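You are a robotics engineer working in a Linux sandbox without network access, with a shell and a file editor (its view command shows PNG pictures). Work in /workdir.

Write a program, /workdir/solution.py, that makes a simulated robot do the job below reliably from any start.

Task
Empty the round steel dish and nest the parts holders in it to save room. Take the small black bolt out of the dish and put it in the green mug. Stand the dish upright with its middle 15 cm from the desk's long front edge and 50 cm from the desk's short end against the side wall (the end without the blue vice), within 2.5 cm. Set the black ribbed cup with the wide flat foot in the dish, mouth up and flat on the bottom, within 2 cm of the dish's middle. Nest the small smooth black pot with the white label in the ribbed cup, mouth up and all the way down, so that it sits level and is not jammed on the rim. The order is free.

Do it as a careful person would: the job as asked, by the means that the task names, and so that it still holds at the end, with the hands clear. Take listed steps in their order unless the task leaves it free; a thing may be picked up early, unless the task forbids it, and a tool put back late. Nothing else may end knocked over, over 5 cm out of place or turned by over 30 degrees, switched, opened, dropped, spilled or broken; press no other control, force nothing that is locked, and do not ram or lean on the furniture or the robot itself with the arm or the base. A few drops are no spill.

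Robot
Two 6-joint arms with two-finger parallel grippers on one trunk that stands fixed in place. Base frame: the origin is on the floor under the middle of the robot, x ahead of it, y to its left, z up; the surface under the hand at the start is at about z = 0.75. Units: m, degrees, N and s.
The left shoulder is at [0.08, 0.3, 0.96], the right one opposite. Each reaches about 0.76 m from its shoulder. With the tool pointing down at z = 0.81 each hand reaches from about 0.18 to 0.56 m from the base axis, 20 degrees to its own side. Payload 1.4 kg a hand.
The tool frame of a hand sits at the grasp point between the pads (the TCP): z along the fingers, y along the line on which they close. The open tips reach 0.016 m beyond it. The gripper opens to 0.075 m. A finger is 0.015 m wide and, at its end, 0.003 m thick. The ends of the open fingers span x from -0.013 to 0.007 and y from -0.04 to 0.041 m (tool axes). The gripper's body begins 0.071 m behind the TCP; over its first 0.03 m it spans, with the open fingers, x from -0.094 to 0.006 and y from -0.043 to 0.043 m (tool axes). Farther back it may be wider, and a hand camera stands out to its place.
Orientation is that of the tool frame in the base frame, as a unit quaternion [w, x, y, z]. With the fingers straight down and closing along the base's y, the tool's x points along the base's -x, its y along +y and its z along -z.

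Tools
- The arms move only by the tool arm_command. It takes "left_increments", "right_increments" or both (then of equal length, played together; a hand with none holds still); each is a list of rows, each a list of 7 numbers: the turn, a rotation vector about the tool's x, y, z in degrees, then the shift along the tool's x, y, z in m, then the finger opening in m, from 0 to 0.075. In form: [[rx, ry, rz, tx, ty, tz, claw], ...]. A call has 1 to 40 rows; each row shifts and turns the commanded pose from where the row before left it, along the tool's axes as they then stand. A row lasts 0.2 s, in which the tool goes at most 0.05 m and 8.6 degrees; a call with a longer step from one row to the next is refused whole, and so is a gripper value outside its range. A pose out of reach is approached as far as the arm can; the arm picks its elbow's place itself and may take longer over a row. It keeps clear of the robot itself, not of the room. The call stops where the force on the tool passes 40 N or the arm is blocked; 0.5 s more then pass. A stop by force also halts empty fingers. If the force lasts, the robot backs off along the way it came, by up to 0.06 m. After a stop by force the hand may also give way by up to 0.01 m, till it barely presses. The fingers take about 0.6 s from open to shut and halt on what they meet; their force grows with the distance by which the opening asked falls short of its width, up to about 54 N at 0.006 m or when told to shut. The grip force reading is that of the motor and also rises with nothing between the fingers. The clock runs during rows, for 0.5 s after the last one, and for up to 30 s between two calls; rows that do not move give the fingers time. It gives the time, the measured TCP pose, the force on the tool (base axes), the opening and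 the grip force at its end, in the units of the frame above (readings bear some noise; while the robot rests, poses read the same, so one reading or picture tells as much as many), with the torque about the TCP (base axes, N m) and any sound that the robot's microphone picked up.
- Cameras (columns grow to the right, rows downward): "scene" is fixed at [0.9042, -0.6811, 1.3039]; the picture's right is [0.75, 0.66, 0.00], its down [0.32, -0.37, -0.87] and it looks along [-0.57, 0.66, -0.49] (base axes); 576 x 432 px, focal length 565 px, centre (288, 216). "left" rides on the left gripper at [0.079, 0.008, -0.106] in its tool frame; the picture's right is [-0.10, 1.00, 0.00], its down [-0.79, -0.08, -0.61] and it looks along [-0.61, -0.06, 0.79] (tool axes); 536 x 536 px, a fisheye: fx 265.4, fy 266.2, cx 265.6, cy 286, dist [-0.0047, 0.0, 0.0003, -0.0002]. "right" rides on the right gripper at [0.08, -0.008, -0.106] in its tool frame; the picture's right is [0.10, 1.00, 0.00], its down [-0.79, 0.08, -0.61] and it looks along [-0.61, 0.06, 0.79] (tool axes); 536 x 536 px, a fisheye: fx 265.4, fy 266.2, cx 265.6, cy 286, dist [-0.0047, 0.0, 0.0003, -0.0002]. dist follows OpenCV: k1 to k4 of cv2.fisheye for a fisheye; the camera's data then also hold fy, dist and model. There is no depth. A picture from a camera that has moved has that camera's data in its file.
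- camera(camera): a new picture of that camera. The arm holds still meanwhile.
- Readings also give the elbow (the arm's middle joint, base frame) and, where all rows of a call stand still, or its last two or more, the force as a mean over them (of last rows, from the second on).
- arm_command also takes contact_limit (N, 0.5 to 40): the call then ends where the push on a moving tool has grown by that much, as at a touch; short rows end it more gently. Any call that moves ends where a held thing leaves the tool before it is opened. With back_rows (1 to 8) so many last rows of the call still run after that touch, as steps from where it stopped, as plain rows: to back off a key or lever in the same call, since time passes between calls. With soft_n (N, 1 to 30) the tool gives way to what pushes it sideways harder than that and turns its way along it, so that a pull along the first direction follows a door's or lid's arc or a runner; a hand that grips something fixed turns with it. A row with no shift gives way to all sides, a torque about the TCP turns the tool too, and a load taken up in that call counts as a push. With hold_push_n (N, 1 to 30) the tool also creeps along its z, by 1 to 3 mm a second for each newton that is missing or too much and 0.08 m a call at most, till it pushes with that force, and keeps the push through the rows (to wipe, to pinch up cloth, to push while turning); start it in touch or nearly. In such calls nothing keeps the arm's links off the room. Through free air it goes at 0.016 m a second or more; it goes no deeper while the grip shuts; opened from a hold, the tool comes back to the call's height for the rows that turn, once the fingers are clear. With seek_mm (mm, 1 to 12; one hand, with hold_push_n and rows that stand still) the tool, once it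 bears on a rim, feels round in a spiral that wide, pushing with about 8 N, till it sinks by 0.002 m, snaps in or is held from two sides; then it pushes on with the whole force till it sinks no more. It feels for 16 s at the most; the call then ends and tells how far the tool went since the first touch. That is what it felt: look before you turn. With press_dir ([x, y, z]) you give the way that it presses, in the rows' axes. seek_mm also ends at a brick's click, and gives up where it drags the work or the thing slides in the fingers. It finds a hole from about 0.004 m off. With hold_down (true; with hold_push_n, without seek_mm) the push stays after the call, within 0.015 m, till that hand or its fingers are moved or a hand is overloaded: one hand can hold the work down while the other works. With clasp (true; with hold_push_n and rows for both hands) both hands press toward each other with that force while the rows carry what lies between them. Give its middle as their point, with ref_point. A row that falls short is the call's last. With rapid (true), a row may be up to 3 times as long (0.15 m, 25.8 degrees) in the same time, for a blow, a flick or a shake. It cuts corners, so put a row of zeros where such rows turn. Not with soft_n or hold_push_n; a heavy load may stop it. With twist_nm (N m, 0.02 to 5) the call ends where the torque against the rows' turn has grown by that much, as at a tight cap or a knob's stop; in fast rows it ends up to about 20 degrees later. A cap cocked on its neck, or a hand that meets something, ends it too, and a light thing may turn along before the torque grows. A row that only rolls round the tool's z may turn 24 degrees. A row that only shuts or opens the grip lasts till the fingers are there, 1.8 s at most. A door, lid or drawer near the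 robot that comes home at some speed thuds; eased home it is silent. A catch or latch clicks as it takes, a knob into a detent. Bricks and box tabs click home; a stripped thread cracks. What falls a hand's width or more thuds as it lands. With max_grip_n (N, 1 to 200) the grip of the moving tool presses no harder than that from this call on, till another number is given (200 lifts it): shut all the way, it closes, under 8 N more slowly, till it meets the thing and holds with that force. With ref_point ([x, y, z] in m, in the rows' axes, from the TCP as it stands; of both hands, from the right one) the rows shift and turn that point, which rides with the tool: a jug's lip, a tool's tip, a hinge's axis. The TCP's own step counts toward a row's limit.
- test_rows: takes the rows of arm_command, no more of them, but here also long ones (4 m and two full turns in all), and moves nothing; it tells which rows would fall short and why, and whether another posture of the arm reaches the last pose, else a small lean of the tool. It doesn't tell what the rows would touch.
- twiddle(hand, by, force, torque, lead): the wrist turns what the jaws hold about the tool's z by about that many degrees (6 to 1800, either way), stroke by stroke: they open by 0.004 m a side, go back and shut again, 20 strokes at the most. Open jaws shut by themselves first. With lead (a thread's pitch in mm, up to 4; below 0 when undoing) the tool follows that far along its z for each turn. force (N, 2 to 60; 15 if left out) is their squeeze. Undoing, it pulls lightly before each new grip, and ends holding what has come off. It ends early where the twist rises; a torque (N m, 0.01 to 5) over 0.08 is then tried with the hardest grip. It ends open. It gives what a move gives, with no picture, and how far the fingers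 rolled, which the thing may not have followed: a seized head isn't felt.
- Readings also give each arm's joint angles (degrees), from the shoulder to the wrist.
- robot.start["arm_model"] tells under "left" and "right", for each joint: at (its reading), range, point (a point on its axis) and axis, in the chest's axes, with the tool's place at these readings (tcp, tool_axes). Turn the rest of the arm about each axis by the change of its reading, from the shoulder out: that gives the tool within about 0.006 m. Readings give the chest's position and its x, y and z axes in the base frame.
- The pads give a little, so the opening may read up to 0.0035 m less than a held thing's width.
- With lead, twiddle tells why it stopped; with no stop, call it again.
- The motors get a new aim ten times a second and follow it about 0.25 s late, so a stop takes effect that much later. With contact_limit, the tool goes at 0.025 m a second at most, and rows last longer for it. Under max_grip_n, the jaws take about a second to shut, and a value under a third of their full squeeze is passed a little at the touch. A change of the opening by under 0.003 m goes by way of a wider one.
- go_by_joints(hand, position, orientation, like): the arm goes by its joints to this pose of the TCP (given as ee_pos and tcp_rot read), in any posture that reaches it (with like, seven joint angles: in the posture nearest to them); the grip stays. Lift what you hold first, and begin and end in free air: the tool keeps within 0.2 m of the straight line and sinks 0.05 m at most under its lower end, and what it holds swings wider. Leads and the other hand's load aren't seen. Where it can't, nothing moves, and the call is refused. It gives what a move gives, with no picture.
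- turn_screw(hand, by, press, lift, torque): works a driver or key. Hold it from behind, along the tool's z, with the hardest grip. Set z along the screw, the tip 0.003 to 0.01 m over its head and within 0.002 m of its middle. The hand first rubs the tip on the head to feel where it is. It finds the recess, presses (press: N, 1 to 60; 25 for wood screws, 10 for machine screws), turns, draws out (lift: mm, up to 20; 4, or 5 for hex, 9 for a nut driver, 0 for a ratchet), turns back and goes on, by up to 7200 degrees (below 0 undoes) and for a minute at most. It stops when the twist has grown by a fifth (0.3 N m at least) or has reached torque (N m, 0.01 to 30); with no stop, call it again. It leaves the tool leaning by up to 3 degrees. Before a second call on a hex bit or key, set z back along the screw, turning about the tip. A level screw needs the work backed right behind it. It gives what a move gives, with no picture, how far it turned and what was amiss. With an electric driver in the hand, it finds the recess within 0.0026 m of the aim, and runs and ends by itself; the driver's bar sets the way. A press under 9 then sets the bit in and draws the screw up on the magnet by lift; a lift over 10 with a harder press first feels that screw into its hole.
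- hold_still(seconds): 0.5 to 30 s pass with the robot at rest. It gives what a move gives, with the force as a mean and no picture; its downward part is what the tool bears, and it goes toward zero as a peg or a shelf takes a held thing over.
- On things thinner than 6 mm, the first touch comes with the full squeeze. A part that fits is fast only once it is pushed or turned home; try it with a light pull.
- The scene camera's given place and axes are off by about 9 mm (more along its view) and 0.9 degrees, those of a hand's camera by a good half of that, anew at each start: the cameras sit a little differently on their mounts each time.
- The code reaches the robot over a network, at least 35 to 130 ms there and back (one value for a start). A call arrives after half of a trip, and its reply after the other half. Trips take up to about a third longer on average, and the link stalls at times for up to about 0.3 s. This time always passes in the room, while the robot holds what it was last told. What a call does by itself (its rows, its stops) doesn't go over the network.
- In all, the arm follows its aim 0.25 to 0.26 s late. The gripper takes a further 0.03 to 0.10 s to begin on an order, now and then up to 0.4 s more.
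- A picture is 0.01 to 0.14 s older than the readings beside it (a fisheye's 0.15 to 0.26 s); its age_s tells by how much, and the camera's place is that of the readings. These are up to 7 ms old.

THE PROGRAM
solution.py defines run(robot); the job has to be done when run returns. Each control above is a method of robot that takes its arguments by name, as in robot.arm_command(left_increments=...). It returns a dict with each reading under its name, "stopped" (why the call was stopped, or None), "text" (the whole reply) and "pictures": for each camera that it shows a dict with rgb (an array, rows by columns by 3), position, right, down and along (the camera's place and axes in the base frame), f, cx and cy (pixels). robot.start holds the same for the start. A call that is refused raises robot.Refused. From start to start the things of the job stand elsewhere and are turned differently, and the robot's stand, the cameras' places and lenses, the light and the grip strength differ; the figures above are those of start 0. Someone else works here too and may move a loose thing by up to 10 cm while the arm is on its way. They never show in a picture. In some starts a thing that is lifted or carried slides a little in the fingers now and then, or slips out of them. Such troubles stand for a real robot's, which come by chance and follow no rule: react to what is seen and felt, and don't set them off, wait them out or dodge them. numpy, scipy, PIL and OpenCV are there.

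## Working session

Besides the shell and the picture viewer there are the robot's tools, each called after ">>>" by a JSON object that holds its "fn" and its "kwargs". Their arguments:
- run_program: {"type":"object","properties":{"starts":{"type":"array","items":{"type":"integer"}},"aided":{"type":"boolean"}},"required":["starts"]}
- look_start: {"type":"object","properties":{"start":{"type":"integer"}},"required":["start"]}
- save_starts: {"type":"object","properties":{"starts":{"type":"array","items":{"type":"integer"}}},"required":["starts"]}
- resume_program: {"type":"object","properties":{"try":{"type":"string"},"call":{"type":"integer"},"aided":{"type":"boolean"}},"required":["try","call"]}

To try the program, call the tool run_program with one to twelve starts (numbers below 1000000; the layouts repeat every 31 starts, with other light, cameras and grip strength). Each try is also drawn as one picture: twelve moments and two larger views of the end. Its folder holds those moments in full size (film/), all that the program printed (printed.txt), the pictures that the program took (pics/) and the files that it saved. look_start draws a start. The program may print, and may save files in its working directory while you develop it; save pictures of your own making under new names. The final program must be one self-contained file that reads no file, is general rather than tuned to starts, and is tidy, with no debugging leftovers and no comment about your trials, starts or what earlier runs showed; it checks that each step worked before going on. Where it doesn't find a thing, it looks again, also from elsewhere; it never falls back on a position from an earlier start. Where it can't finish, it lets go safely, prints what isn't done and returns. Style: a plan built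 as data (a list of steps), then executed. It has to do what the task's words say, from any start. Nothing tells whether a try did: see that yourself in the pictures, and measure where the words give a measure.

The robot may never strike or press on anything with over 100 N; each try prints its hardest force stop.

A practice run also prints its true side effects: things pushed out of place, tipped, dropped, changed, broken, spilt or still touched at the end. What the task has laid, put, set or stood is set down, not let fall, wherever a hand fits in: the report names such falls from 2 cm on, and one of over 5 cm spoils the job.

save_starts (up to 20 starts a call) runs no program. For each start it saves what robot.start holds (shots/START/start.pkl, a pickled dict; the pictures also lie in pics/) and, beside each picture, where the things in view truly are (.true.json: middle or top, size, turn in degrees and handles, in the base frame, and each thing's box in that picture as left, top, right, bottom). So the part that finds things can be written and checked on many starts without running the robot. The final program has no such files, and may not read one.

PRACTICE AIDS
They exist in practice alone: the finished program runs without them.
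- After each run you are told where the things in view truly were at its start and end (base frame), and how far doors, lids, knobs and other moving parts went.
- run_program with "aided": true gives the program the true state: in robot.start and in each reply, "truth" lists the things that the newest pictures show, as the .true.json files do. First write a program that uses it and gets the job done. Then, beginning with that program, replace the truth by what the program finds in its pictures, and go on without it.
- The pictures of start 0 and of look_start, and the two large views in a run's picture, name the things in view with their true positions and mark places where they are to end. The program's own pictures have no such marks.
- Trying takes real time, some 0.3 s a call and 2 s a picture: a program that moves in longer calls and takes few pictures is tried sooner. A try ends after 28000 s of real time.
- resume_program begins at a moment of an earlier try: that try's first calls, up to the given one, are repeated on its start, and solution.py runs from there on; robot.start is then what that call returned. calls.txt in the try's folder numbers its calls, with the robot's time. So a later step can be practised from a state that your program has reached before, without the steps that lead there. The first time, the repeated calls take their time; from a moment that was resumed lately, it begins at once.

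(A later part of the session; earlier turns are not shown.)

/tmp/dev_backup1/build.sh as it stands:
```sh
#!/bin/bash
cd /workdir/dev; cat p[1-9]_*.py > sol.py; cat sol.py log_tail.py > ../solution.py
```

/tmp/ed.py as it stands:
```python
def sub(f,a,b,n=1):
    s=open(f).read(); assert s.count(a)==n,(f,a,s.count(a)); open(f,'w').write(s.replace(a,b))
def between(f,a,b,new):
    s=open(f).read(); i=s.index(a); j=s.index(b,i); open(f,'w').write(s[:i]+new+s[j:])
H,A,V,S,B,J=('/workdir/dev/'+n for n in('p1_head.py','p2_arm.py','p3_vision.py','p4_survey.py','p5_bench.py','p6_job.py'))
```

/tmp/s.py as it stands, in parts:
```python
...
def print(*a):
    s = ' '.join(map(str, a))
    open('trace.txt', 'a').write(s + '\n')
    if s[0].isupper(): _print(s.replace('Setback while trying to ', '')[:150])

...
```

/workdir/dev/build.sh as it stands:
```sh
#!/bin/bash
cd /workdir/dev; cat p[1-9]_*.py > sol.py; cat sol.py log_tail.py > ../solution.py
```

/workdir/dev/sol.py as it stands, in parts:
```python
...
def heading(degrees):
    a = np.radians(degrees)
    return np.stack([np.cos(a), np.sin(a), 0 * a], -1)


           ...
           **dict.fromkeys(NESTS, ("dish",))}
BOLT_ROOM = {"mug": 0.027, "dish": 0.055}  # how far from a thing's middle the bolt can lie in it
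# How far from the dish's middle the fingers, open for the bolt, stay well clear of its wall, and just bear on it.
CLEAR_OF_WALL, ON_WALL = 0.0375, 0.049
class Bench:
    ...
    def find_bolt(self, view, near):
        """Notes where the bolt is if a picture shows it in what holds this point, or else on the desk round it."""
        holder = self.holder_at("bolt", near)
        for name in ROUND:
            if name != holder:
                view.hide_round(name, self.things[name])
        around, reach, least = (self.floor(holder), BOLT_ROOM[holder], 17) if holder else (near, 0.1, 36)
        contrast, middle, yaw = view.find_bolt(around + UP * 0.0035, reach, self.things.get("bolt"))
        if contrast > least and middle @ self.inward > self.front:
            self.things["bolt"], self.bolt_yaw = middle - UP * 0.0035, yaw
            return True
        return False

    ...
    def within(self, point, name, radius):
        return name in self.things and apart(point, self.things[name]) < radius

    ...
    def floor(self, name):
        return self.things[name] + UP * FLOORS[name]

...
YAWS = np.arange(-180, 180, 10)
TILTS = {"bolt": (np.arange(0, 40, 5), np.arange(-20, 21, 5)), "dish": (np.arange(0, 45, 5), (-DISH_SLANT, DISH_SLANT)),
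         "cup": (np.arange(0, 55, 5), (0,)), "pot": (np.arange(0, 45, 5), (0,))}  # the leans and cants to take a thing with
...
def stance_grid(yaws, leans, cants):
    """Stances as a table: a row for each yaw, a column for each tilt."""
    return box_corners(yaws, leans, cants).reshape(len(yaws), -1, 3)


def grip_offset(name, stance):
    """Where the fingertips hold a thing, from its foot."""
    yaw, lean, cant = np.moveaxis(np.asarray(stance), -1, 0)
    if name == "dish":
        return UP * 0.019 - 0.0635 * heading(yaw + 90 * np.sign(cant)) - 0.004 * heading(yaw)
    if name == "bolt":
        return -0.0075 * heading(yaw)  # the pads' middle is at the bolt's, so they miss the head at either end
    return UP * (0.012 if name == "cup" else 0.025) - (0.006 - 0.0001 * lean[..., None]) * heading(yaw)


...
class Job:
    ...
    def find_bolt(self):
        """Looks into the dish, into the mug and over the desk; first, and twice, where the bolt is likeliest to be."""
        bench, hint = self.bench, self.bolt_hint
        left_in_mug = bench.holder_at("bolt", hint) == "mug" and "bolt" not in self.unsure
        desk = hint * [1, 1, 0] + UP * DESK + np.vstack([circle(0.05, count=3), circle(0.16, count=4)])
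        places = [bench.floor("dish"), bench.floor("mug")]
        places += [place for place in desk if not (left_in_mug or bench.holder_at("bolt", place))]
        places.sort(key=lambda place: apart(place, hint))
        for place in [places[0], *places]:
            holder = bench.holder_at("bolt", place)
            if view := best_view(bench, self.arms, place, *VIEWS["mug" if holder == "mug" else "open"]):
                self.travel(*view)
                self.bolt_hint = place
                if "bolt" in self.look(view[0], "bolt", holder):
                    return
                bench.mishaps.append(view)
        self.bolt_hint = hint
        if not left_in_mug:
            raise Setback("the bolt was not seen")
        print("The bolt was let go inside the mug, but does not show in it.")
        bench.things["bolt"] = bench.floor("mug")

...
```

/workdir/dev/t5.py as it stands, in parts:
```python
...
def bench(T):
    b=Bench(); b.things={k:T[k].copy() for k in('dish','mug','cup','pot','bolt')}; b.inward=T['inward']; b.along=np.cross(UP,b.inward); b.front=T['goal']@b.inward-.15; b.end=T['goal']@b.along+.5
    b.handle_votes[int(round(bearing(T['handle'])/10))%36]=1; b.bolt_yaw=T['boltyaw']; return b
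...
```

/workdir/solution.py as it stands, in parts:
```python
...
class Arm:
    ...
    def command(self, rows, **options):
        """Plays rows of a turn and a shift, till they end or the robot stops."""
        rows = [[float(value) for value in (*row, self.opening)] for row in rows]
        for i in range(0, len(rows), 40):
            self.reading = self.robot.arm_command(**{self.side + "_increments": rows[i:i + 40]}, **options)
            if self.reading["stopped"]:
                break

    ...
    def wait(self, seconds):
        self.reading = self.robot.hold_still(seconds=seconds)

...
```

View /tmp/m.png

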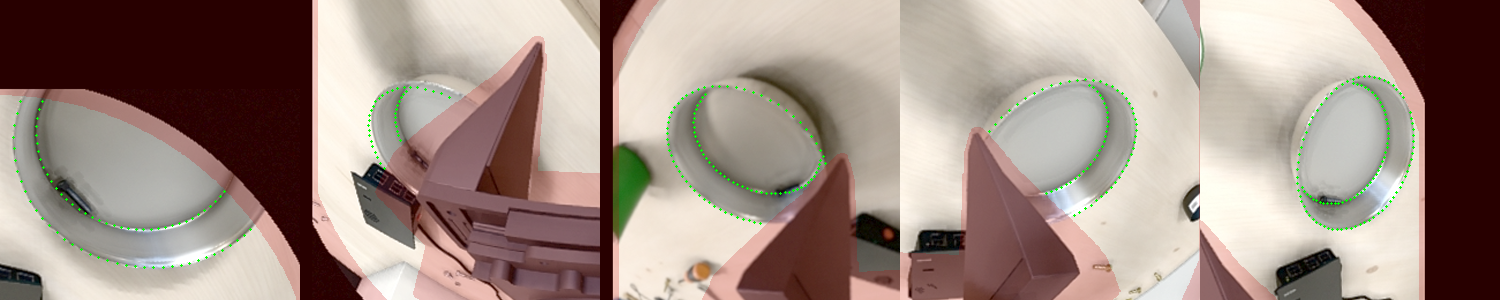

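```bash
cd /workdir/dev; python3 - <<'E'
exec(open('/tmp/ed.py').read())
sub(B,'''BOLT_ROOM = {"mug": 0.027, "dish": 0.055}  # how far from a thing's middle the bolt can lie in it
''','''# In the mug, in the dish and on the desk: how far round the bolt is sought, and the least contrast that it has there.
BOLT_SEARCH = {"mug": (0.027, 27), "dish": (0.057, 16), None: (0.1, 36)}
''')
sub(B,'''        around, reach, least = (self.floor(holder), BOLT_ROOM[holder], 17) if holder else (near, 0.1, 36)
''','''        around, (reach, least) = self.floor(holder) if holder else near, BOLT_SEARCH[holder]
''')
sub(B,'''        return -0.0075 * heading(yaw)  # the pads' middle is at the bolt's, so they miss the head at either end''',
'''        # Level pads are centred on the bolt, to miss its head; the higher of two canted ones would ride over its end.
        return -(0.0075 - 0.0003 * abs(cant)[..., None]) * heading(yaw)''')
sub(J,'''        places = [bench.floor("dish"), bench.floor("mug")]
''','''        places = [bench.floor("dish")] + [bench.floor("mug")] * int(bench.within(hint, "mug", 0.12))
''')
sub(J,'''"""Looks into the dish, into the mug and over the desk; first, and twice, where the bolt is likeliest to be."""''','''"""Looks into the dish, into the mug if it is near, and over the desk; first, and twice, at the likeliest place."""''')
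E
bash build.sh; python3 - <<'E'
from h import *
print(grip_offset('bolt',np.array([90.,5,-15]))*1000, grip_offset('bolt',stance_grid(YAWS,*TILTS['bolt'])).shape, grip_offset('bolt',(90,5,-5))*1000)
E
awk 'length>125{print FILENAME": "FNR": "length}' sol.py; diff good_051.py sol.py; cp sol.py ../solution.py; md5sum ../solution.py
```

```text
[-0. -3. -0.] (36, 72, 3) [-0. -6. -0.]
531c531
<         A bar counts for more near where the bolt was last seen.
---
>         It is sought in the red, where its bluish sheen shows least, and counts for more near where it was last seen.
536c536
<         shade = sample(self.layers[..., SHADE], uv)
---
>         shade = 40 * np.log(sample(cv2.GaussianBlur(self.rgb[..., 0], (0, 0), 0.6), uv) + 10)
695c695,698
< BOLT_ROOM = {"mug": 0.027, "dish": 0.055}  # how far from a thing's middle the bolt can lie in it
---
> # In the mug, in the dish and on the desk: how far round the bolt is sought, and the least contrast that it has there.
> BOLT_SEARCH = {"mug": (0.027, 27), "dish": (0.057, 16), None: (0.1, 36)}
> # How far from the dish's middle the fingers, open for the bolt, stay well clear of its wall, and just bear on it.
> CLEAR_OF_WALL, ON_WALL = 0.0375, 0.049
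809c812
<         around, reach, least = (self.floor(holder), BOLT_ROOM[holder], 17) if holder else (near, 0.1, 36)
---
>         around, (reach, least) = self.floor(holder) if holder else near, BOLT_SEARCH[holder]
854a858,865
>     def grip_place(self, name, room):
>         """A thing's place; for the bolt in the dish, drawn in to at most this far from the dish's middle."""
>         foot = self.things[name]
>         if name != "bolt" or self.holder_of(name) != "dish":
>             return foot
>         outward = (foot - self.things["dish"]) * [1, 1, 0]
>         return foot - outward * (1 - room / max(apart(outward, 0), room))
> 
945c956,957
<         return -0.003 * heading(yaw)
---
>         # Level pads are centred on the bolt, to miss its head; the higher of two canted ones would ride over its end.
>         return -(0.0075 - 0.0003 * abs(cant)[..., None]) * heading(yaw)
966c978
<     cost = grip_cost(bench, arm, name, bench.things[name], stances)
---
>     cost = grip_cost(bench, arm, name, bench.grip_place(name, CLEAR_OF_WALL), stances)
1107c1119,1120
<                 bench.note(name, foot, 0 if name in wanted else 0.01 + 0.08 * apart(foot, view.place))
---
>                 exact = name in wanted or "bolt" in wanted and name == bench.holder_of("bolt")
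>                 bench.note(name, foot, 0 if exact else 0.01 + 0.08 * apart(foot, view.place))
1166c1179
<         tip = bench.things[name] + offset
---
>         tip = bench.grip_place(name, ON_WALL) + offset
1170c1183,1185
<             arm.touch_down(tip, stance)
---
>             # By the dish's wall, the outer finger slides down it and keeps some push on, to sweep the bolt inward.
>             by_wall = apart(bench.grip_place(name, CLEAR_OF_WALL), bench.things[name]) > 0.006
>             arm.touch_down(tip, stance, ease=0.4 if by_wall else 1.0)
1196c1211
<         """Opens the fingers and draws them up clear of the thing."""
---
>         """Opens the fingers, only a little if they have missed the thing, and draws them up clear of it."""
1197a1213
>         opening = SPREAD[name] if arm.holds else 0.008
1202c1218
<         arm.grip(SPREAD[name])
---
>         arm.grip(opening)
1354c1370
<         """Looks into the dish, into the mug and over the desk; first, and twice, where the bolt is likeliest to be."""
---
>         """Looks into the dish, into the mug if it is near, and over the desk; first, and twice, at the likeliest place."""
1358c1374
<         places = [bench.floor("dish"), bench.floor("mug")]
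---
>         places = [bench.floor("dish")] + [bench.floor("mug")] * int(bench.within(hint, "mug", 0.12))
4d720343ee81ce7d99f977feaddc6f09  ../solution.py
```

```bash
cd /workdir/dev; python3 - <<'E'
exec(open('/tmp/ed.py').read())
sub(J,'''[bench.floor("mug")] * int(bench.within(hint, "mug", 0.12))''','''([bench.floor("mug")] if bench.within(hint, "mug", 0.12) else [])''')
E
bash build.sh; cp sol.py ../solution.py; cp sol.py cand_062.py; python3 -m pyflakes ../solution.py 2>&1 | head; md5sum ../solution.py
```

```text
python3.13: No module named pyflakes
023f9b8171e2aeca068a19b7d91d586d  ../solution.py
```

>>> {"fn": "run_program", "kwargs": {"starts": [186,187,188,189,190,191,192,193,194,195,196,197]}}

```text
start 186: the program ran to its end; ended at 300 s after 268 calls; force stops 0; side effects: none; picture: runs/062_start186/film.png
truly, at the start (base frame, m): short five-millimetre bolt middle [0.51, -0.091, 0.767], turned -90.0 degrees; mug middle [0.502, -0.349, 0.797], turned -79.0 degrees; steel parts dish middle [0.51, -0.08, 0.771], turned -90.0 degrees; desk front strip top [0.495, -0.55, 0.75], turned -90.0 degrees; ribbed end cap middle [0.563, 0.26, 0.762], turned 111.0 degrees; small black pot middle [0.405, 0.206, 0.767], turned -80.0 degrees; cross screwdriver middle [0.665, -0.5, 0.765], turned -82.0 degrees; vented controller lid middle [0.709, -0.072, 0.784], turned -61.0 degrees; black controller box middle [0.716, -0.069, 0.766], turned -69.0 degrees
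truly, at the end (base frame, m): mug middle [0.502, -0.348, 0.797], turned -79.0 degrees; steel parts dish middle [0.52, 0.097, 0.771], turned -71.0 degrees; desk front strip top [0.495, -0.55, 0.75], turned -90.0 degrees; ribbed end cap middle [0.52, 0.094, 0.776], turned 90.0 degrees; small black pot middle [0.52, 0.094, 0.785], turned -90.0 degrees
truly, parts that move: controller power button slides from 0 (shut) to 2 (open) mm: -0 at the start, -0 to -0 on the way, -0 at the end
All done.

start 187: the program ran to its end; ended at 317 s after 279 calls; force stops 0; side effects: none; picture: runs/062_start187/film.png
truly, at the start (base frame, m): short five-millimetre bolt middle [0.51, -0.091, 0.767], turned -90.0 degrees; mug middle [0.521, -0.288, 0.797], turned -106.0 degrees; steel parts dish middle [0.51, -0.08, 0.771], turned -90.0 degrees; desk front strip top [0.495, -0.55, 0.75], turned -90.0 degrees; ribbed end cap middle [0.566, 0.252, 0.762], turned 51.0 degrees; small black pot middle [0.435, 0.286, 0.767], turned 64.0 degrees; cross screwdriver middle [0.665, -0.5, 0.765], turned -82.0 degrees; vented controller lid middle [0.709, -0.072, 0.784], turned -61.0 degrees; black controller box middle [0.716, -0.069, 0.766], turned -69.0 degrees
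truly, at the end (base frame, m): mug middle [0.521, -0.288, 0.797], turned -106.0 degrees; steel parts dish middle [0.52, 0.093, 0.771], turned -76.0 degrees; desk front strip top [0.495, -0.55, 0.75], turned -90.0 degrees; ribbed end cap middle [0.52, 0.092, 0.776], turned 18.0 degrees; small black pot middle [0.52, 0.092, 0.785], turned 44.0 degrees
truly, parts that move: controller power button slides from 0 (shut) to 2 (open) mm: -0 at the start, -0 to -0 on the way, -0 at the end
Setback while trying to set the ribbed cup in the dish: the cup is not where it was
All done.

start 188: the program ran to its end; ended at 305 s after 265 calls; force stops 0; side effects: none; picture: runs/062_start188/film.png
truly, at the start (base frame, m): short five-millimetre bolt middle [0.51, -0.091, 0.767], turned -90.0 degrees; mug middle [0.533, -0.375, 0.797], turned 139.0 degrees; steel parts dish middle [0.51, -0.08, 0.771], turned -90.0 degrees; desk front strip top [0.495, -0.55, 0.75], turned -90.0 degrees; ribbed end cap middle [0.596, 0.266, 0.762], turned -5.0 degrees; small black pot middle [0.452, 0.251, 0.767], turned 91.0 degrees; medium eight-millimetre bolt middle [0.658, 0.223, 0.755], turned -80.0 degrees; cross screwdriver middle [0.665, -0.5, 0.765], turned -82.0 degrees; long eight-millimetre bolt middle [0.651, 0.513, 0.755], turned -100.0 degrees; short eight-millimetre bolt middle [0.716, 0.499, 0.755], turned -60.0 degrees; vented controller lid middle [0.709, -0.072, 0.784], turned -61.0 degrees; black controller box middle [0.716, -0.069, 0.766], turned -69.0 degrees; yellow bolt middle [0.665, -0.64, 0.768], turned -78.0 degrees; yellow nut middle [0.665, -0.64, 0.764], turned -78.0 degrees
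truly, at the end (base frame, m): mug middle [0.533, -0.375, 0.797], turned 139.0 degrees; steel parts dish middle [0.518, 0.108, 0.771], turned -66.0 degrees; desk front strip top [0.495, -0.55, 0.75], turned -90.0 degrees; ribbed end cap middle [0.52, 0.106, 0.776], turned -21.0 degrees; small black pot middle [0.52, 0.106, 0.785], turned 82.0 degrees
truly, parts that move: controller power button slides from 0 (shut) to 2 (open) mm: -0 at the start, -0 to -0 on the way, -0 at the end
All done.

start 189: the program ran to its end; ended at 326 s after 289 calls; force stops 0; side effects: none; picture: runs/062_start189/film.png
truly, at the start (base frame, m): short five-millimetre bolt middle [0.56, -0.041, 0.767], turned -90.0 degrees; mug middle [0.476, -0.192, 0.797], turned 126.0 degrees; steel parts dish middle [0.56, -0.03, 0.771], turned -90.0 degrees; desk front strip top [0.545, -0.5, 0.75], turned -90.0 degrees; ribbed end cap middle [0.599, 0.308, 0.762], turned -113.0 degrees; small black pot middle [0.476, 0.397, 0.767], turned 121.0 degrees; medium eight-millimetre bolt middle [0.708, 0.273, 0.755], turned -80.0 degrees; cross screwdriver middle [0.715, -0.45, 0.765], turned -82.0 degrees; long eight-millimetre bolt middle [0.701, 0.563, 0.755], turned -100.0 degrees; yellow bolt middle [0.715, -0.59, 0.768], turned -78.0 degrees; yellow nut middle [0.715, -0.59, 0.764], turned -78.0 degrees
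truly, at the end (base frame, m): mug middle [0.476, -0.193, 0.797], turned 126.0 degrees; steel parts dish middle [0.571, 0.151, 0.771], turned -72.0 degrees; desk front strip top [0.545, -0.5, 0.75], turned -90.0 degrees; ribbed end cap middle [0.571, 0.153, 0.776], turned -130.0 degrees; small black pot middle [0.571, 0.153, 0.785], turned 101.0 degrees
truly, parts that move: controller power button slides from 0 (shut) to 2 (open) mm: -0 at the start, -0 to -0 on the way, -0 at the end
Setback while trying to nest the pot in the cup: the pot is not where it was
All done.

start 190: the program ran to its end; ended at 404 s after 339 calls; force stops 0; side effects: none; picture: runs/062_start190/film.png
truly, at the start (base frame, m): short five-millimetre bolt middle [0.261, -0.39, 0.767], turned -135.0 degrees; mug middle [0.038, -0.511, 0.797], turned 95.0 degrees; steel parts dish middle [0.269, -0.382, 0.771], turned -135.0 degrees; desk front strip top [-0.074, -0.704, 0.75], turned -135.0 degrees; ribbed end cap middle [0.651, -0.089, 0.762], turned 102.0 degrees; small black pot middle [0.535, -0.028, 0.767], turned 178.0 degrees; controller power button middle [0.416, -0.472, 0.768], slid to -0.0 (shut 0.0, open 0.002); medium eight-millimetre bolt middle [0.587, -0.273, 0.755], turned -125.0 degrees; vented controller lid middle [0.415, -0.517, 0.784], turned -106.0 degrees; black controller box middle [0.422, -0.52, 0.766], turned -114.0 degrees; long six-millimetre bolt middle [0.607, -0.448, 0.754], turned 65.0 degrees; black controller box cord middle [0.668, -0.417, 0.764]; short six-millimetre bolt middle [0.63, -0.486, 0.754], turned 15.0 degrees; six-millimetre nut middle [0.668, -0.477, 0.752], turned -118.0 degrees; controller plug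 middle [0.826, -0.402, 0.88], turned -135.0 degrees
truly, at the end (base frame, m): mug middle [0.038, -0.511, 0.797], turned 95.0 degrees; steel parts dish middle [0.412, -0.258, 0.771], turned -101.0 degrees; desk front strip top [-0.074, -0.704, 0.75], turned -135.0 degrees; ribbed end cap middle [0.411, -0.258, 0.776], turned 94.0 degrees; small black pot middle [0.411, -0.259, 0.785], turned 146.0 degrees; vented controller lid middle [0.415, -0.517, 0.784], turned -106.0 degrees; black controller box middle [0.422, -0.52, 0.766], turned -114.0 degrees; medium eight-millimetre bolt middle [0.587, -0.273, 0.755], turned -125.0 degrees; long six-millimetre bolt middle [0.607, -0.448, 0.754], turned 65.0 degrees; short six-millimetre bolt middle [0.63, -0.486, 0.754], turned 15.0 degrees
truly, parts that move: controller power button slides from 0 (shut) to 2 (open) mm: -0 at the start, -0 to -0 on the way, -0 at the end
All done.

start 191: the program ran to its end; ended at 303 s after 261 calls; force stops 0; side effects: none; picture: runs/062_start191/film.png
truly, at the start (base frame, m): short five-millimetre bolt middle [0.51, -0.141, 0.767], turned -90.0 degrees; mug middle [0.47, -0.382, 0.797], turned 67.0 degrees; steel parts dish middle [0.51, -0.13, 0.771], turned -90.0 degrees; desk front strip top [0.495, -0.6, 0.75], turned -90.0 degrees; ribbed end cap middle [0.613, 0.328, 0.762], turned -47.0 degrees; small black pot middle [0.481, 0.228, 0.767], turned -56.0 degrees; medium eight-millimetre bolt middle [0.658, 0.173, 0.755], turned -80.0 degrees; long eight-millimetre bolt middle [0.651, 0.463, 0.755], turned -100.0 degrees; short eight-millimetre bolt middle [0.716, 0.449, 0.755], turned -60.0 degrees; vented controller lid middle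 [0.709, -0.122, 0.784], turned -61.0 degrees; cross screwdriver middle [0.665, -0.55, 0.765], turned -82.0 degrees; black controller box middle [0.716, -0.119, 0.766], turned -69.0 degrees; chalk stub middle [0.769, 0.488, 0.755], turned -66.0 degrees
truly, at the end (base frame, m): mug middle [0.47, -0.382, 0.797], turned 67.0 degrees; steel parts dish middle [0.519, 0.047, 0.771], turned -81.0 degrees; desk front strip top [0.495, -0.6, 0.75], turned -90.0 degrees; ribbed end cap middle [0.524, 0.047, 0.776], turned -75.0 degrees; small black pot middle [0.524, 0.047, 0.785], turned -75.0 degrees
truly, parts that move: controller power button slides from 0 (shut) to 2 (open) mm: -0 at the start, -0 to -0 on the way, -0 at the end
All done.

start 192: the program ran to its end; ended at 314 s after 273 calls; force stops 0; side effects: none; picture: runs/062_start192/film.png
truly, at the start (base frame, m): short five-millimetre bolt middle [0.46, -0.141, 0.767], turned -90.0 degrees; mug middle [0.505, -0.314, 0.797], turned -20.0 degrees; steel parts dish middle [0.46, -0.13, 0.771], turned -90.0 degrees; desk front strip top [0.445, -0.6, 0.75], turned -90.0 degrees; ribbed end cap middle [0.378, 0.26, 0.762], turned 174.0 degrees; small black pot middle [0.498, 0.237, 0.767], turned 117.0 degrees; vented controller lid middle [0.659, -0.122, 0.784], turned -61.0 degrees; cross screwdriver middle [0.615, -0.55, 0.765], turned -82.0 degrees; black controller box middle [0.666, -0.119, 0.766], turned -69.0 degrees
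truly, at the end (base frame, m): mug middle [0.503, -0.315, 0.797], turned -22.0 degrees; steel parts dish middle [0.472, 0.05, 0.771], turned -69.0 degrees; desk front strip top [0.445, -0.6, 0.75], turned -90.0 degrees; ribbed end cap middle [0.475, 0.046, 0.776], turned 148.0 degrees; small black pot middle [0.475, 0.046, 0.785], turned 97.0 degrees; long eight-millimetre bolt middle [0.601, 0.463, 0.755], turned -100.0 degrees; medium eight-millimetre bolt middle [0.608, 0.173, 0.755], turned -80.0 degrees
truly, parts that move: controller power button slides from 0 (shut) to 2 (open) mm: -0 at the start, -0 to -0 on the way, -0 at the end
All done.

start 193: the program ran to its end; ended at 324 s after 270 calls; force stops 0; side effects: none; picture: runs/062_start193/film.png
truly, at the start (base frame, m): short five-millimetre bolt middle [0.51, -0.091, 0.767], turned -90.0 degrees; mug middle [0.558, -0.238, 0.797], turned -20.0 degrees; steel parts dish middle [0.51, -0.08, 0.771], turned -90.0 degrees; desk front strip top [0.495, -0.55, 0.75], turned -90.0 degrees; ribbed end cap middle [0.447, 0.382, 0.762], turned 117.0 degrees; small black pot middle [0.407, 0.252, 0.767], turned 98.0 degrees; medium eight-millimetre bolt middle [0.658, 0.223, 0.755], turned -80.0 degrees; cross screwdriver middle [0.665, -0.5, 0.765], turned -82.0 degrees; long eight-millimetre bolt middle [0.651, 0.513, 0.755], turned -100.0 degrees; short eight-millimetre bolt middle [0.716, 0.499, 0.755], turned -60.0 degrees; vented controller lid middle [0.709, -0.072, 0.784], turned -61.0 degrees; black controller box middle [0.716, -0.069, 0.766], turned -69.0 degrees; yellow bolt middle [0.665, -0.64, 0.768], turned -78.0 degrees; yellow nut middle [0.665, -0.64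, 0.764], turned -78.0 degrees
truly, at the end (base frame, m): mug middle [0.558, -0.238, 0.797], turned -20.0 degrees; steel parts dish middle [0.519, 0.1, 0.771], turned -69.0 degrees; desk front strip top [0.495, -0.55, 0.75], turned -90.0 degrees; ribbed end cap middle [0.517, 0.101, 0.776], turned 78.0 degrees; small black pot middle [0.517, 0.101, 0.785], turned 78.0 degrees
truly, parts that move: controller power button slides from 0 (shut) to 2 (open) mm: -0 at the start, -0 to -0 on the way, -0 at the end
All done.

start 194: the program ran to its end; ended at 349 s after 284 calls; force stops 0; side effects: none; picture: runs/062_start194/film.png
truly, at the start (base frame, m): short five-millimetre bolt middle [0.46, -0.091, 0.767], turned -90.0 degrees; mug middle [0.529, -0.273, 0.797], turned -141.0 degrees; steel parts dish middle [0.46, -0.08, 0.771], turned -90.0 degrees; desk front strip top [0.445, -0.55, 0.75], turned -90.0 degrees; ribbed end cap middle [0.403, 0.249, 0.762], turned 113.0 degrees; small black pot middle [0.366, 0.35, 0.767], turned -58.0 degrees; cross screwdriver middle [0.615, -0.5, 0.765], turned -82.0 degrees; vented controller lid middle [0.659, -0.072, 0.784], turned -61.0 degrees; black controller box middle [0.666, -0.069, 0.766], turned -69.0 degrees; yellow bolt middle [0.615, -0.64, 0.768], turned -78.0 degrees; yellow nut middle [0.615, -0.64, 0.764], turned -78.0 degrees
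truly, at the end (base frame, m): mug middle [0.529, -0.273, 0.797], turned -141.0 degrees; steel parts dish middle [0.477, 0.1, 0.771], turned -75.0 degrees; desk front strip top [0.445, -0.55, 0.75], turned -90.0 degrees; ribbed end cap middle [0.483, 0.098, 0.776], turned 94.0 degrees; small black pot middle [0.483, 0.098, 0.785], turned -86.0 degrees; medium eight-millimetre bolt middle [0.608, 0.223, 0.755], turned -80.0 degrees; cross screwdriver middle [0.615, -0.5, 0.765], turned -82.0 degrees; long eight-millimetre bolt middle [0.601, 0.513, 0.755], turned -100.0 degrees
truly, parts that move: controller power button slides from 0 (shut) to 2 (open) mm: -0 at the start, -0 to -0 on the way, -0 at the end
All done.

start 195: the program ran to its end; ended at 361 s after 312 calls; force stops 0; side effects: none; picture: runs/062_start195/film.png
truly, at the start (base frame, m): short five-millimetre bolt middle [0.46, -0.091, 0.767], turned -90.0 degrees; mug middle [0.48, -0.323, 0.797], turned -61.0 degrees; steel parts dish middle [0.46, -0.08, 0.771], turned -90.0 degrees; desk front strip top [0.445, -0.55, 0.75], turned -90.0 degrees; ribbed end cap middle [0.441, 0.354, 0.762], turned 137.0 degrees; small black pot middle [0.354, 0.254, 0.767], turned -93.0 degrees; medium eight-millimetre bolt middle [0.608, 0.223, 0.755], turned -80.0 degrees; cross screwdriver middle [0.615, -0.5, 0.765], turned -82.0 degrees; long eight-millimetre bolt middle [0.601, 0.513, 0.755], turned -100.0 degrees; short eight-millimetre bolt middle [0.666, 0.499, 0.755], turned -60.0 degrees; vented controller lid middle [0.659, -0.072, 0.784], turned -61.0 degrees; black controller box middle [0.666, -0.069, 0.766], turned -69.0 degrees; black controller box cord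 middle [0.767, 0.178, 0.764]; long six-millimetre bolt middle [0.745, 0.113, 0.754], turned 110.0 degrees; yellow bolt middle [0.615, -0.64, 0.768], turned -78.0 degrees; yellow nut middle [0.615, -0.64, 0.764], turned -78.0 degrees
truly, at the end (base frame, m): mug middle [0.48, -0.323, 0.797], turned -61.0 degrees; steel parts dish middle [0.474, 0.1, 0.771], turned -73.0 degrees; desk front strip top [0.445, -0.55, 0.75], turned -90.0 degrees; ribbed end cap middle [0.483, 0.1, 0.776], turned 106.0 degrees; small black pot middle [0.483, 0.1, 0.79], turned -112.0 degrees; medium eight-millimetre bolt middle [0.608, 0.223, 0.755], turned -80.0 degrees; cross screwdriver middle [0.615, -0.5, 0.765], turned -82.0 degrees; long eight-millimetre bolt middle [0.601, 0.513, 0.755], turned -100.0 degrees
truly, parts that move: controller power button slides from 0 (shut) to 2 (open) mm: -0 at the start, -0 to -0 on the way, -0 at the end
Setback while trying to set the ribbed cup in the dish: the cup is not where it was
All done.

start 196: the program ran to its end; ended at 681 s after 448 calls; force stops 0; side effects: none; picture: runs/062_start196/film.png
truly, at the start (base frame, m): short five-millimetre bolt middle [0.261, -0.46, 0.767], turned -135.0 degrees; mug middle [0.099, -0.53, 0.797], turned -49.0 degrees; steel parts dish middle [0.269, -0.453, 0.771], turned -135.0 degrees; ribbed end cap middle [0.584, -0.223, 0.762], turned 114.0 degrees; small black pot middle [0.486, -0.135, 0.767], turned -71.0 degrees; vented controller lid middle [0.415, -0.588, 0.784], turned -106.0 degrees; black controller box middle [0.422, -0.59, 0.766], turned -114.0 degrees; cross screwdriver middle [0.081, -0.859, 0.765], turned -127.0 degrees; medium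 spanner middle [0.113, -0.99, 0.754], turned -73.0 degrees; long six-millimetre bolt middle [0.607, -0.518, 0.754], turned 65.0 degrees
truly, at the end (base frame, m): mug middle [0.099, -0.53, 0.797], turned -49.0 degrees; steel parts dish middle [0.408, -0.333, 0.771], turned -104.0 degrees; ribbed end cap middle [0.417, -0.332, 0.776], turned 97.0 degrees; small black pot middle [0.417, -0.332, 0.785], turned -83.0 degrees; vented controller lid middle [0.415, -0.588, 0.784], turned -106.0 degrees; black controller box middle [0.422, -0.59, 0.766], turned -114.0 degrees; medium eight-millimetre bolt middle [0.587, -0.343, 0.755], turned -125.0 degrees; long six-millimetre bolt middle [0.607, -0.518, 0.754], turned 65.0 degrees
truly, parts that move: controller power button slides from 0 (shut) to 2 (open) mm: -0 at the start, -0 to -0 on the way, -0 at the end
Setback while trying to nest the pot in the cup: the pot is not where it was
Setback while trying to nest the pot in the cup: the pot was neither seen nor felt to reach the cup's floor
All done.

start 197: the program ran to its end; ended at 300 s after 269 calls; force stops 0; side effects: none; picture: runs/062_start197/film.png
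truly, at the start (base frame, m): short five-millimetre bolt middle [0.46, -0.091, 0.767], turned -90.0 degrees; mug middle [0.462, -0.327, 0.797], turned -1.0 degrees; steel parts dish middle [0.46, -0.08, 0.771], turned -90.0 degrees; desk front strip top [0.445, -0.55, 0.75], turned -90.0 degrees; ribbed end cap middle [0.509, 0.362, 0.762], turned -89.0 degrees; small black pot middle [0.398, 0.278, 0.767], turned 32.0 degrees; cross screwdriver middle [0.615, -0.5, 0.765], turned -82.0 degrees; vented controller lid middle [0.659, -0.072, 0.784], turned -61.0 degrees; black controller box middle [0.666, -0.069, 0.766], turned -69.0 degrees; yellow bolt middle [0.615, -0.64, 0.768], turned -78.0 degrees; yellow nut middle [0.615, -0.64, 0.764], turned -78.0 degrees
truly, at the end (base frame, m): mug middle [0.462, -0.327, 0.797], turned -2.0 degrees; steel parts dish middle [0.473, 0.093, 0.771], turned -75.0 degrees; desk front strip top [0.445, -0.55, 0.75], turned -90.0 degrees; ribbed end cap middle [0.472, 0.095, 0.776], turned -117.0 degrees; small black pot middle [0.472, 0.095, 0.785], turned 12.0 degrees; medium eight-millimetre bolt middle [0.608, 0.223, 0.755], turned -80.0 degrees; cross screwdriver middle [0.615, -0.5, 0.765], turned -82.0 degrees; long eight-millimetre bolt middle [0.601, 0.513, 0.755], turned -100.0 degrees
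truly, parts that move: controller power button slides from 0 (shut) to 2 (open) mm: -0 at the start, -0 to -0 on the way, -0 at the end
All done.
```

```bash
cd /workdir; md5sum solution.py; ls runs/062_start195/pics | grep png | tail -14 | tr '\n' ' '; echo; tail -62 runs/062_start195/calls.txt | tr '\n' ';' | sed 's/arm_command/a/g; s/hold_still/h/g'; echo; ls runs/062_start196/pics | grep png | tail -48 | tr '\n' ' '; ls -t dev/t*.py | head -20 | tr '\n' ' '; grep -l shows_seated dev/t*.py | tr '\n' ' '; ls -la dev/*.pkl
```

```text
023f9b8171e2aeca068a19b7d91d586d  solution.py
193_left.png 201_left.png 211_left.png 216_left.png 236_left.png 240_left.png 248_left.png 259_left.png 265_left.png 308_left.png 327_left.png 337_left.png 343_left.png 347_right.png 
251 287.1 s a;252 287.9 s a;253 288.7 s a;254 292.6 s a;255 293.4 s a;256 294.2 s a;257 295.0 s a;258 298.8 s a;259 299.6 s a;260 300.6 s a;261 301.4 s a;262 302.2 s a;263 303.0 s a;264 303.8 s a;265 304.6 s a;266 305.4 s a;267 306.3 s a;268 307.1 s a;269 307.9 s a;270 308.7 s a;271 310.0 s h;272 310.1 s camera;273 312.5 s a;274 313.4 s a;275 314.2 s a;276 315.0 s a;277 316.0 s a;278 316.9 s a;279 317.7 s a;280 318.5 s a;281 319.3 s a;282 320.1 s a;283 320.9 s a;284 321.8 s a;285 322.6 s a;286 323.4 s a;287 324.2 s a;288 332.8 s a;289 334.1 s h;290 334.2 s camera;291 335.9 s a;292 336.7 s a;293 337.5 s a;294 338.3 s a;295 339.3 s a;296 340.1 s a;297 341.0 s a;298 341.8 s a;299 343.1 s h;300 343.2 s camera;301 345.8 s a;302 349.0 s a;303 349.8 s a;304 351.1 s h;305 351.2 s camera;306 353.9 s a;307 355.5 s a;308 356.8 s h;309 356.9 s camera;310 359.0 s a;311 359.8 s a;312 360.6 s a;
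057_right.png 065_right.png 070_right.png 078_right.png 101_right.png 105_right.png 130_right.png 135_right.png 139_right.png 148_right.png 179_right.png 185_right.png 191_right.png 203_right.png 207_right.png 227_right.png 232_right.png 239_right.png 247_right.png 254_right.png 266_right.png 269_right.png 300_right.png 303_right.png 321_right.png 325_right.png 341_right.png 345_right.png 359_right.png 363_right.png 378_right.png 381_right.png 391_right.png 401_left.png 404_left.png 408_left.png 414_right.png 417_right.png 420_right.png 423_right.png 427_right.png 435_right.png 449_right.png 454_right.png 473_right.png 483_right.png 489_left.png 493_right.png dev/t66.py dev/t65.py dev/t64.py dev/t63.py dev/t62.py dev/t61.py dev/t60.py dev/t59.py dev/t58.py dev/t57.py dev/t56.py dev/t55.py dev/t54.py dev/t53.py dev/t52.py dev/t51.py dev/t50.py dev/t49.py dev/t48.py dev/t47.py dev/t52.py -rw-r--r-- 1 agent agent  59555755 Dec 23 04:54 dev/seat2.pkl
-rw-r--r-- 1 agent agent 652816070 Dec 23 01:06 dev/seat_views.pkl
-rw-r--r-- 1 agent agent     18172 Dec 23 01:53 dev/surv0.pkl
-rw-r--r-- 1 agent agent     18171 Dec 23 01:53 dev/surv1.pkl
```

```bash
cd /workdir; md5sum solution.py dev/sol.py dev/cand_062.py; wc -l solution.py; ls dev | head -100; cat runs/062_start195/printed.txt; sed -n 240,310p runs/062_start195/calls.txt | cut -c1-220
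```

```text
023f9b8171e2aeca068a19b7d91d586d  solution.py
023f9b8171e2aeca068a19b7d91d586d  dev/sol.py
023f9b8171e2aeca068a19b7d91d586d  dev/cand_062.py
1509 solution.py
base.py
build.sh
calls.py
calls2.py
cand_062.py
e_tail.py
ev.py
exp.py
exp_build.sh
good_022.py
good_030.py
good_040.py
good_044.py
good_051.py
h.py
jt.py
jt2.py
judge.py
log_tail.py
m1.png
m2.png
manh.py
mont.py
mugs.py
p1_head.py
p2_arm.py
p3_vision.py
p4_survey.py
p5_bench.py
p6_job.py
pics.py
pnp.py
pnp0.py
r_tail.py
seat2.pkl
seat_views.pkl
shape.py
shape2.py
shape3.py
show.py
sol.py
summ.py
summ2.py
surv0.pkl
surv1.pkl
t1.py
t10.py
t11.py
t12.py
t13.py
t14.py
t15.py
t16.py
t17.py
t18.py
t19.py
t2.py
t20.py
t21.py
t22.py
t23.py
t24.py
t25.py
t26.py
t27.py
t28.py
t29.py
t3.py
t30.py
t31.py
t32.py
t33.py
t34.py
t35.py
t36.py
t37.py
t38.py
t39.py
t4.py
t40.py
t41.py
t42.py
t43.py
t44.py
t45.py
t46.py
t47.py
t48.py
t49.py
t5.py
t50.py
t51.py
t52.py
t53.py
t54.py
t55.py
t56.py
t57.py
t58.py
t59.py
Setback while trying to set the ribbed cup in the dish: the cup is not where it was
All done.
240 272.1 s arm_command
241 272.9 s arm_command
242 273.8 s arm_command
243 274.6 s arm_command
244 278.4 s arm_command
245 279.2 s arm_command
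246 280.0 s arm_command
247 280.8 s arm_command
248 281.6 s arm_command
249 285.5 s arm_command
250 286.3 s arm_command
251 287.1 s arm_command
252 287.9 s arm_command
253 288.7 s arm_command
254 292.6 s arm_command
255 293.4 s arm_command
256 294.2 s arm_command
257 295.0 s arm_command
258 298.8 s arm_command
259 299.6 s arm_command
260 300.6 s arm_command
261 301.4 s arm_command
262 302.2 s arm_command
263 303.0 s arm_command
264 303.8 s arm_command
265 304.6 s arm_command
266 305.4 s arm_command
267 306.3 s arm_command
268 307.1 s arm_command
269 307.9 s arm_command
270 308.7 s arm_command
271 310.0 s hold_still
272 310.1 s camera
273 312.5 s arm_command
274 313.4 s arm_command
275 314.2 s arm_command
276 315.0 s arm_command
277 316.0 s arm_command
278 316.9 s arm_command
279 317.7 s arm_command
280 318.5 s arm_command
281 319.3 s arm_command
282 320.1 s arm_command
283 320.9 s arm_command
284 321.8 s arm_command
285 322.6 s arm_command
286 323.4 s arm_command
287 324.2 s arm_command
288 332.8 s arm_command
289 334.1 s hold_still
290 334.2 s camera
291 335.9 s arm_command
292 336.7 s arm_command
293 337.5 s arm_command
294 338.3 s arm_command
295 339.3 s arm_command
296 340.1 s arm_command
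297 341.0 s arm_command
298 341.8 s arm_command
299 343.1 s hold_still
300 343.2 s camera
301 345.8 s arm_command
302 349.0 s arm_command
303 349.8 s arm_command
304 351.1 s hold_still
305 351.2 s camera
306 353.9 s arm_command
307 355.5 s arm_command
308 356.8 s hold_still
309 356.9 s camera
310 359.0 s arm_command
```

```bash
cd /workdir; cat /tmp/ed.py; cat dev/build.sh; wc -l dev/p*.py
```

```text
def sub(f,a,b,n=1):
    s=open(f).read(); assert s.count(a)==n,(f,a,s.count(a)); open(f,'w').write(s.replace(a,b))
def between(f,a,b,new):
    s=open(f).read(); i=s.index(a); j=s.index(b,i); open(f,'w').write(s[:i]+new+s[j:])
H,A,V,S,B,J=('/workdir/dev/'+n for n in('p1_head.py','p2_arm.py','p3_vision.py','p4_survey.py','p5_bench.py','p6_job.py'))
#!/bin/bash
cd /workdir/dev; cat p[1-9]_*.py > sol.py; cat sol.py log_tail.py > ../solution.py
  105 dev/p1_head.py
  174 dev/p2_arm.py
  289 dev/p3_vision.py
  123 dev/p4_survey.py
  356 dev/p5_bench.py
  462 dev/p6_job.py
    3 dev/pics.py
   35 dev/pnp.py
    9 dev/pnp0.py
 1556 total
```

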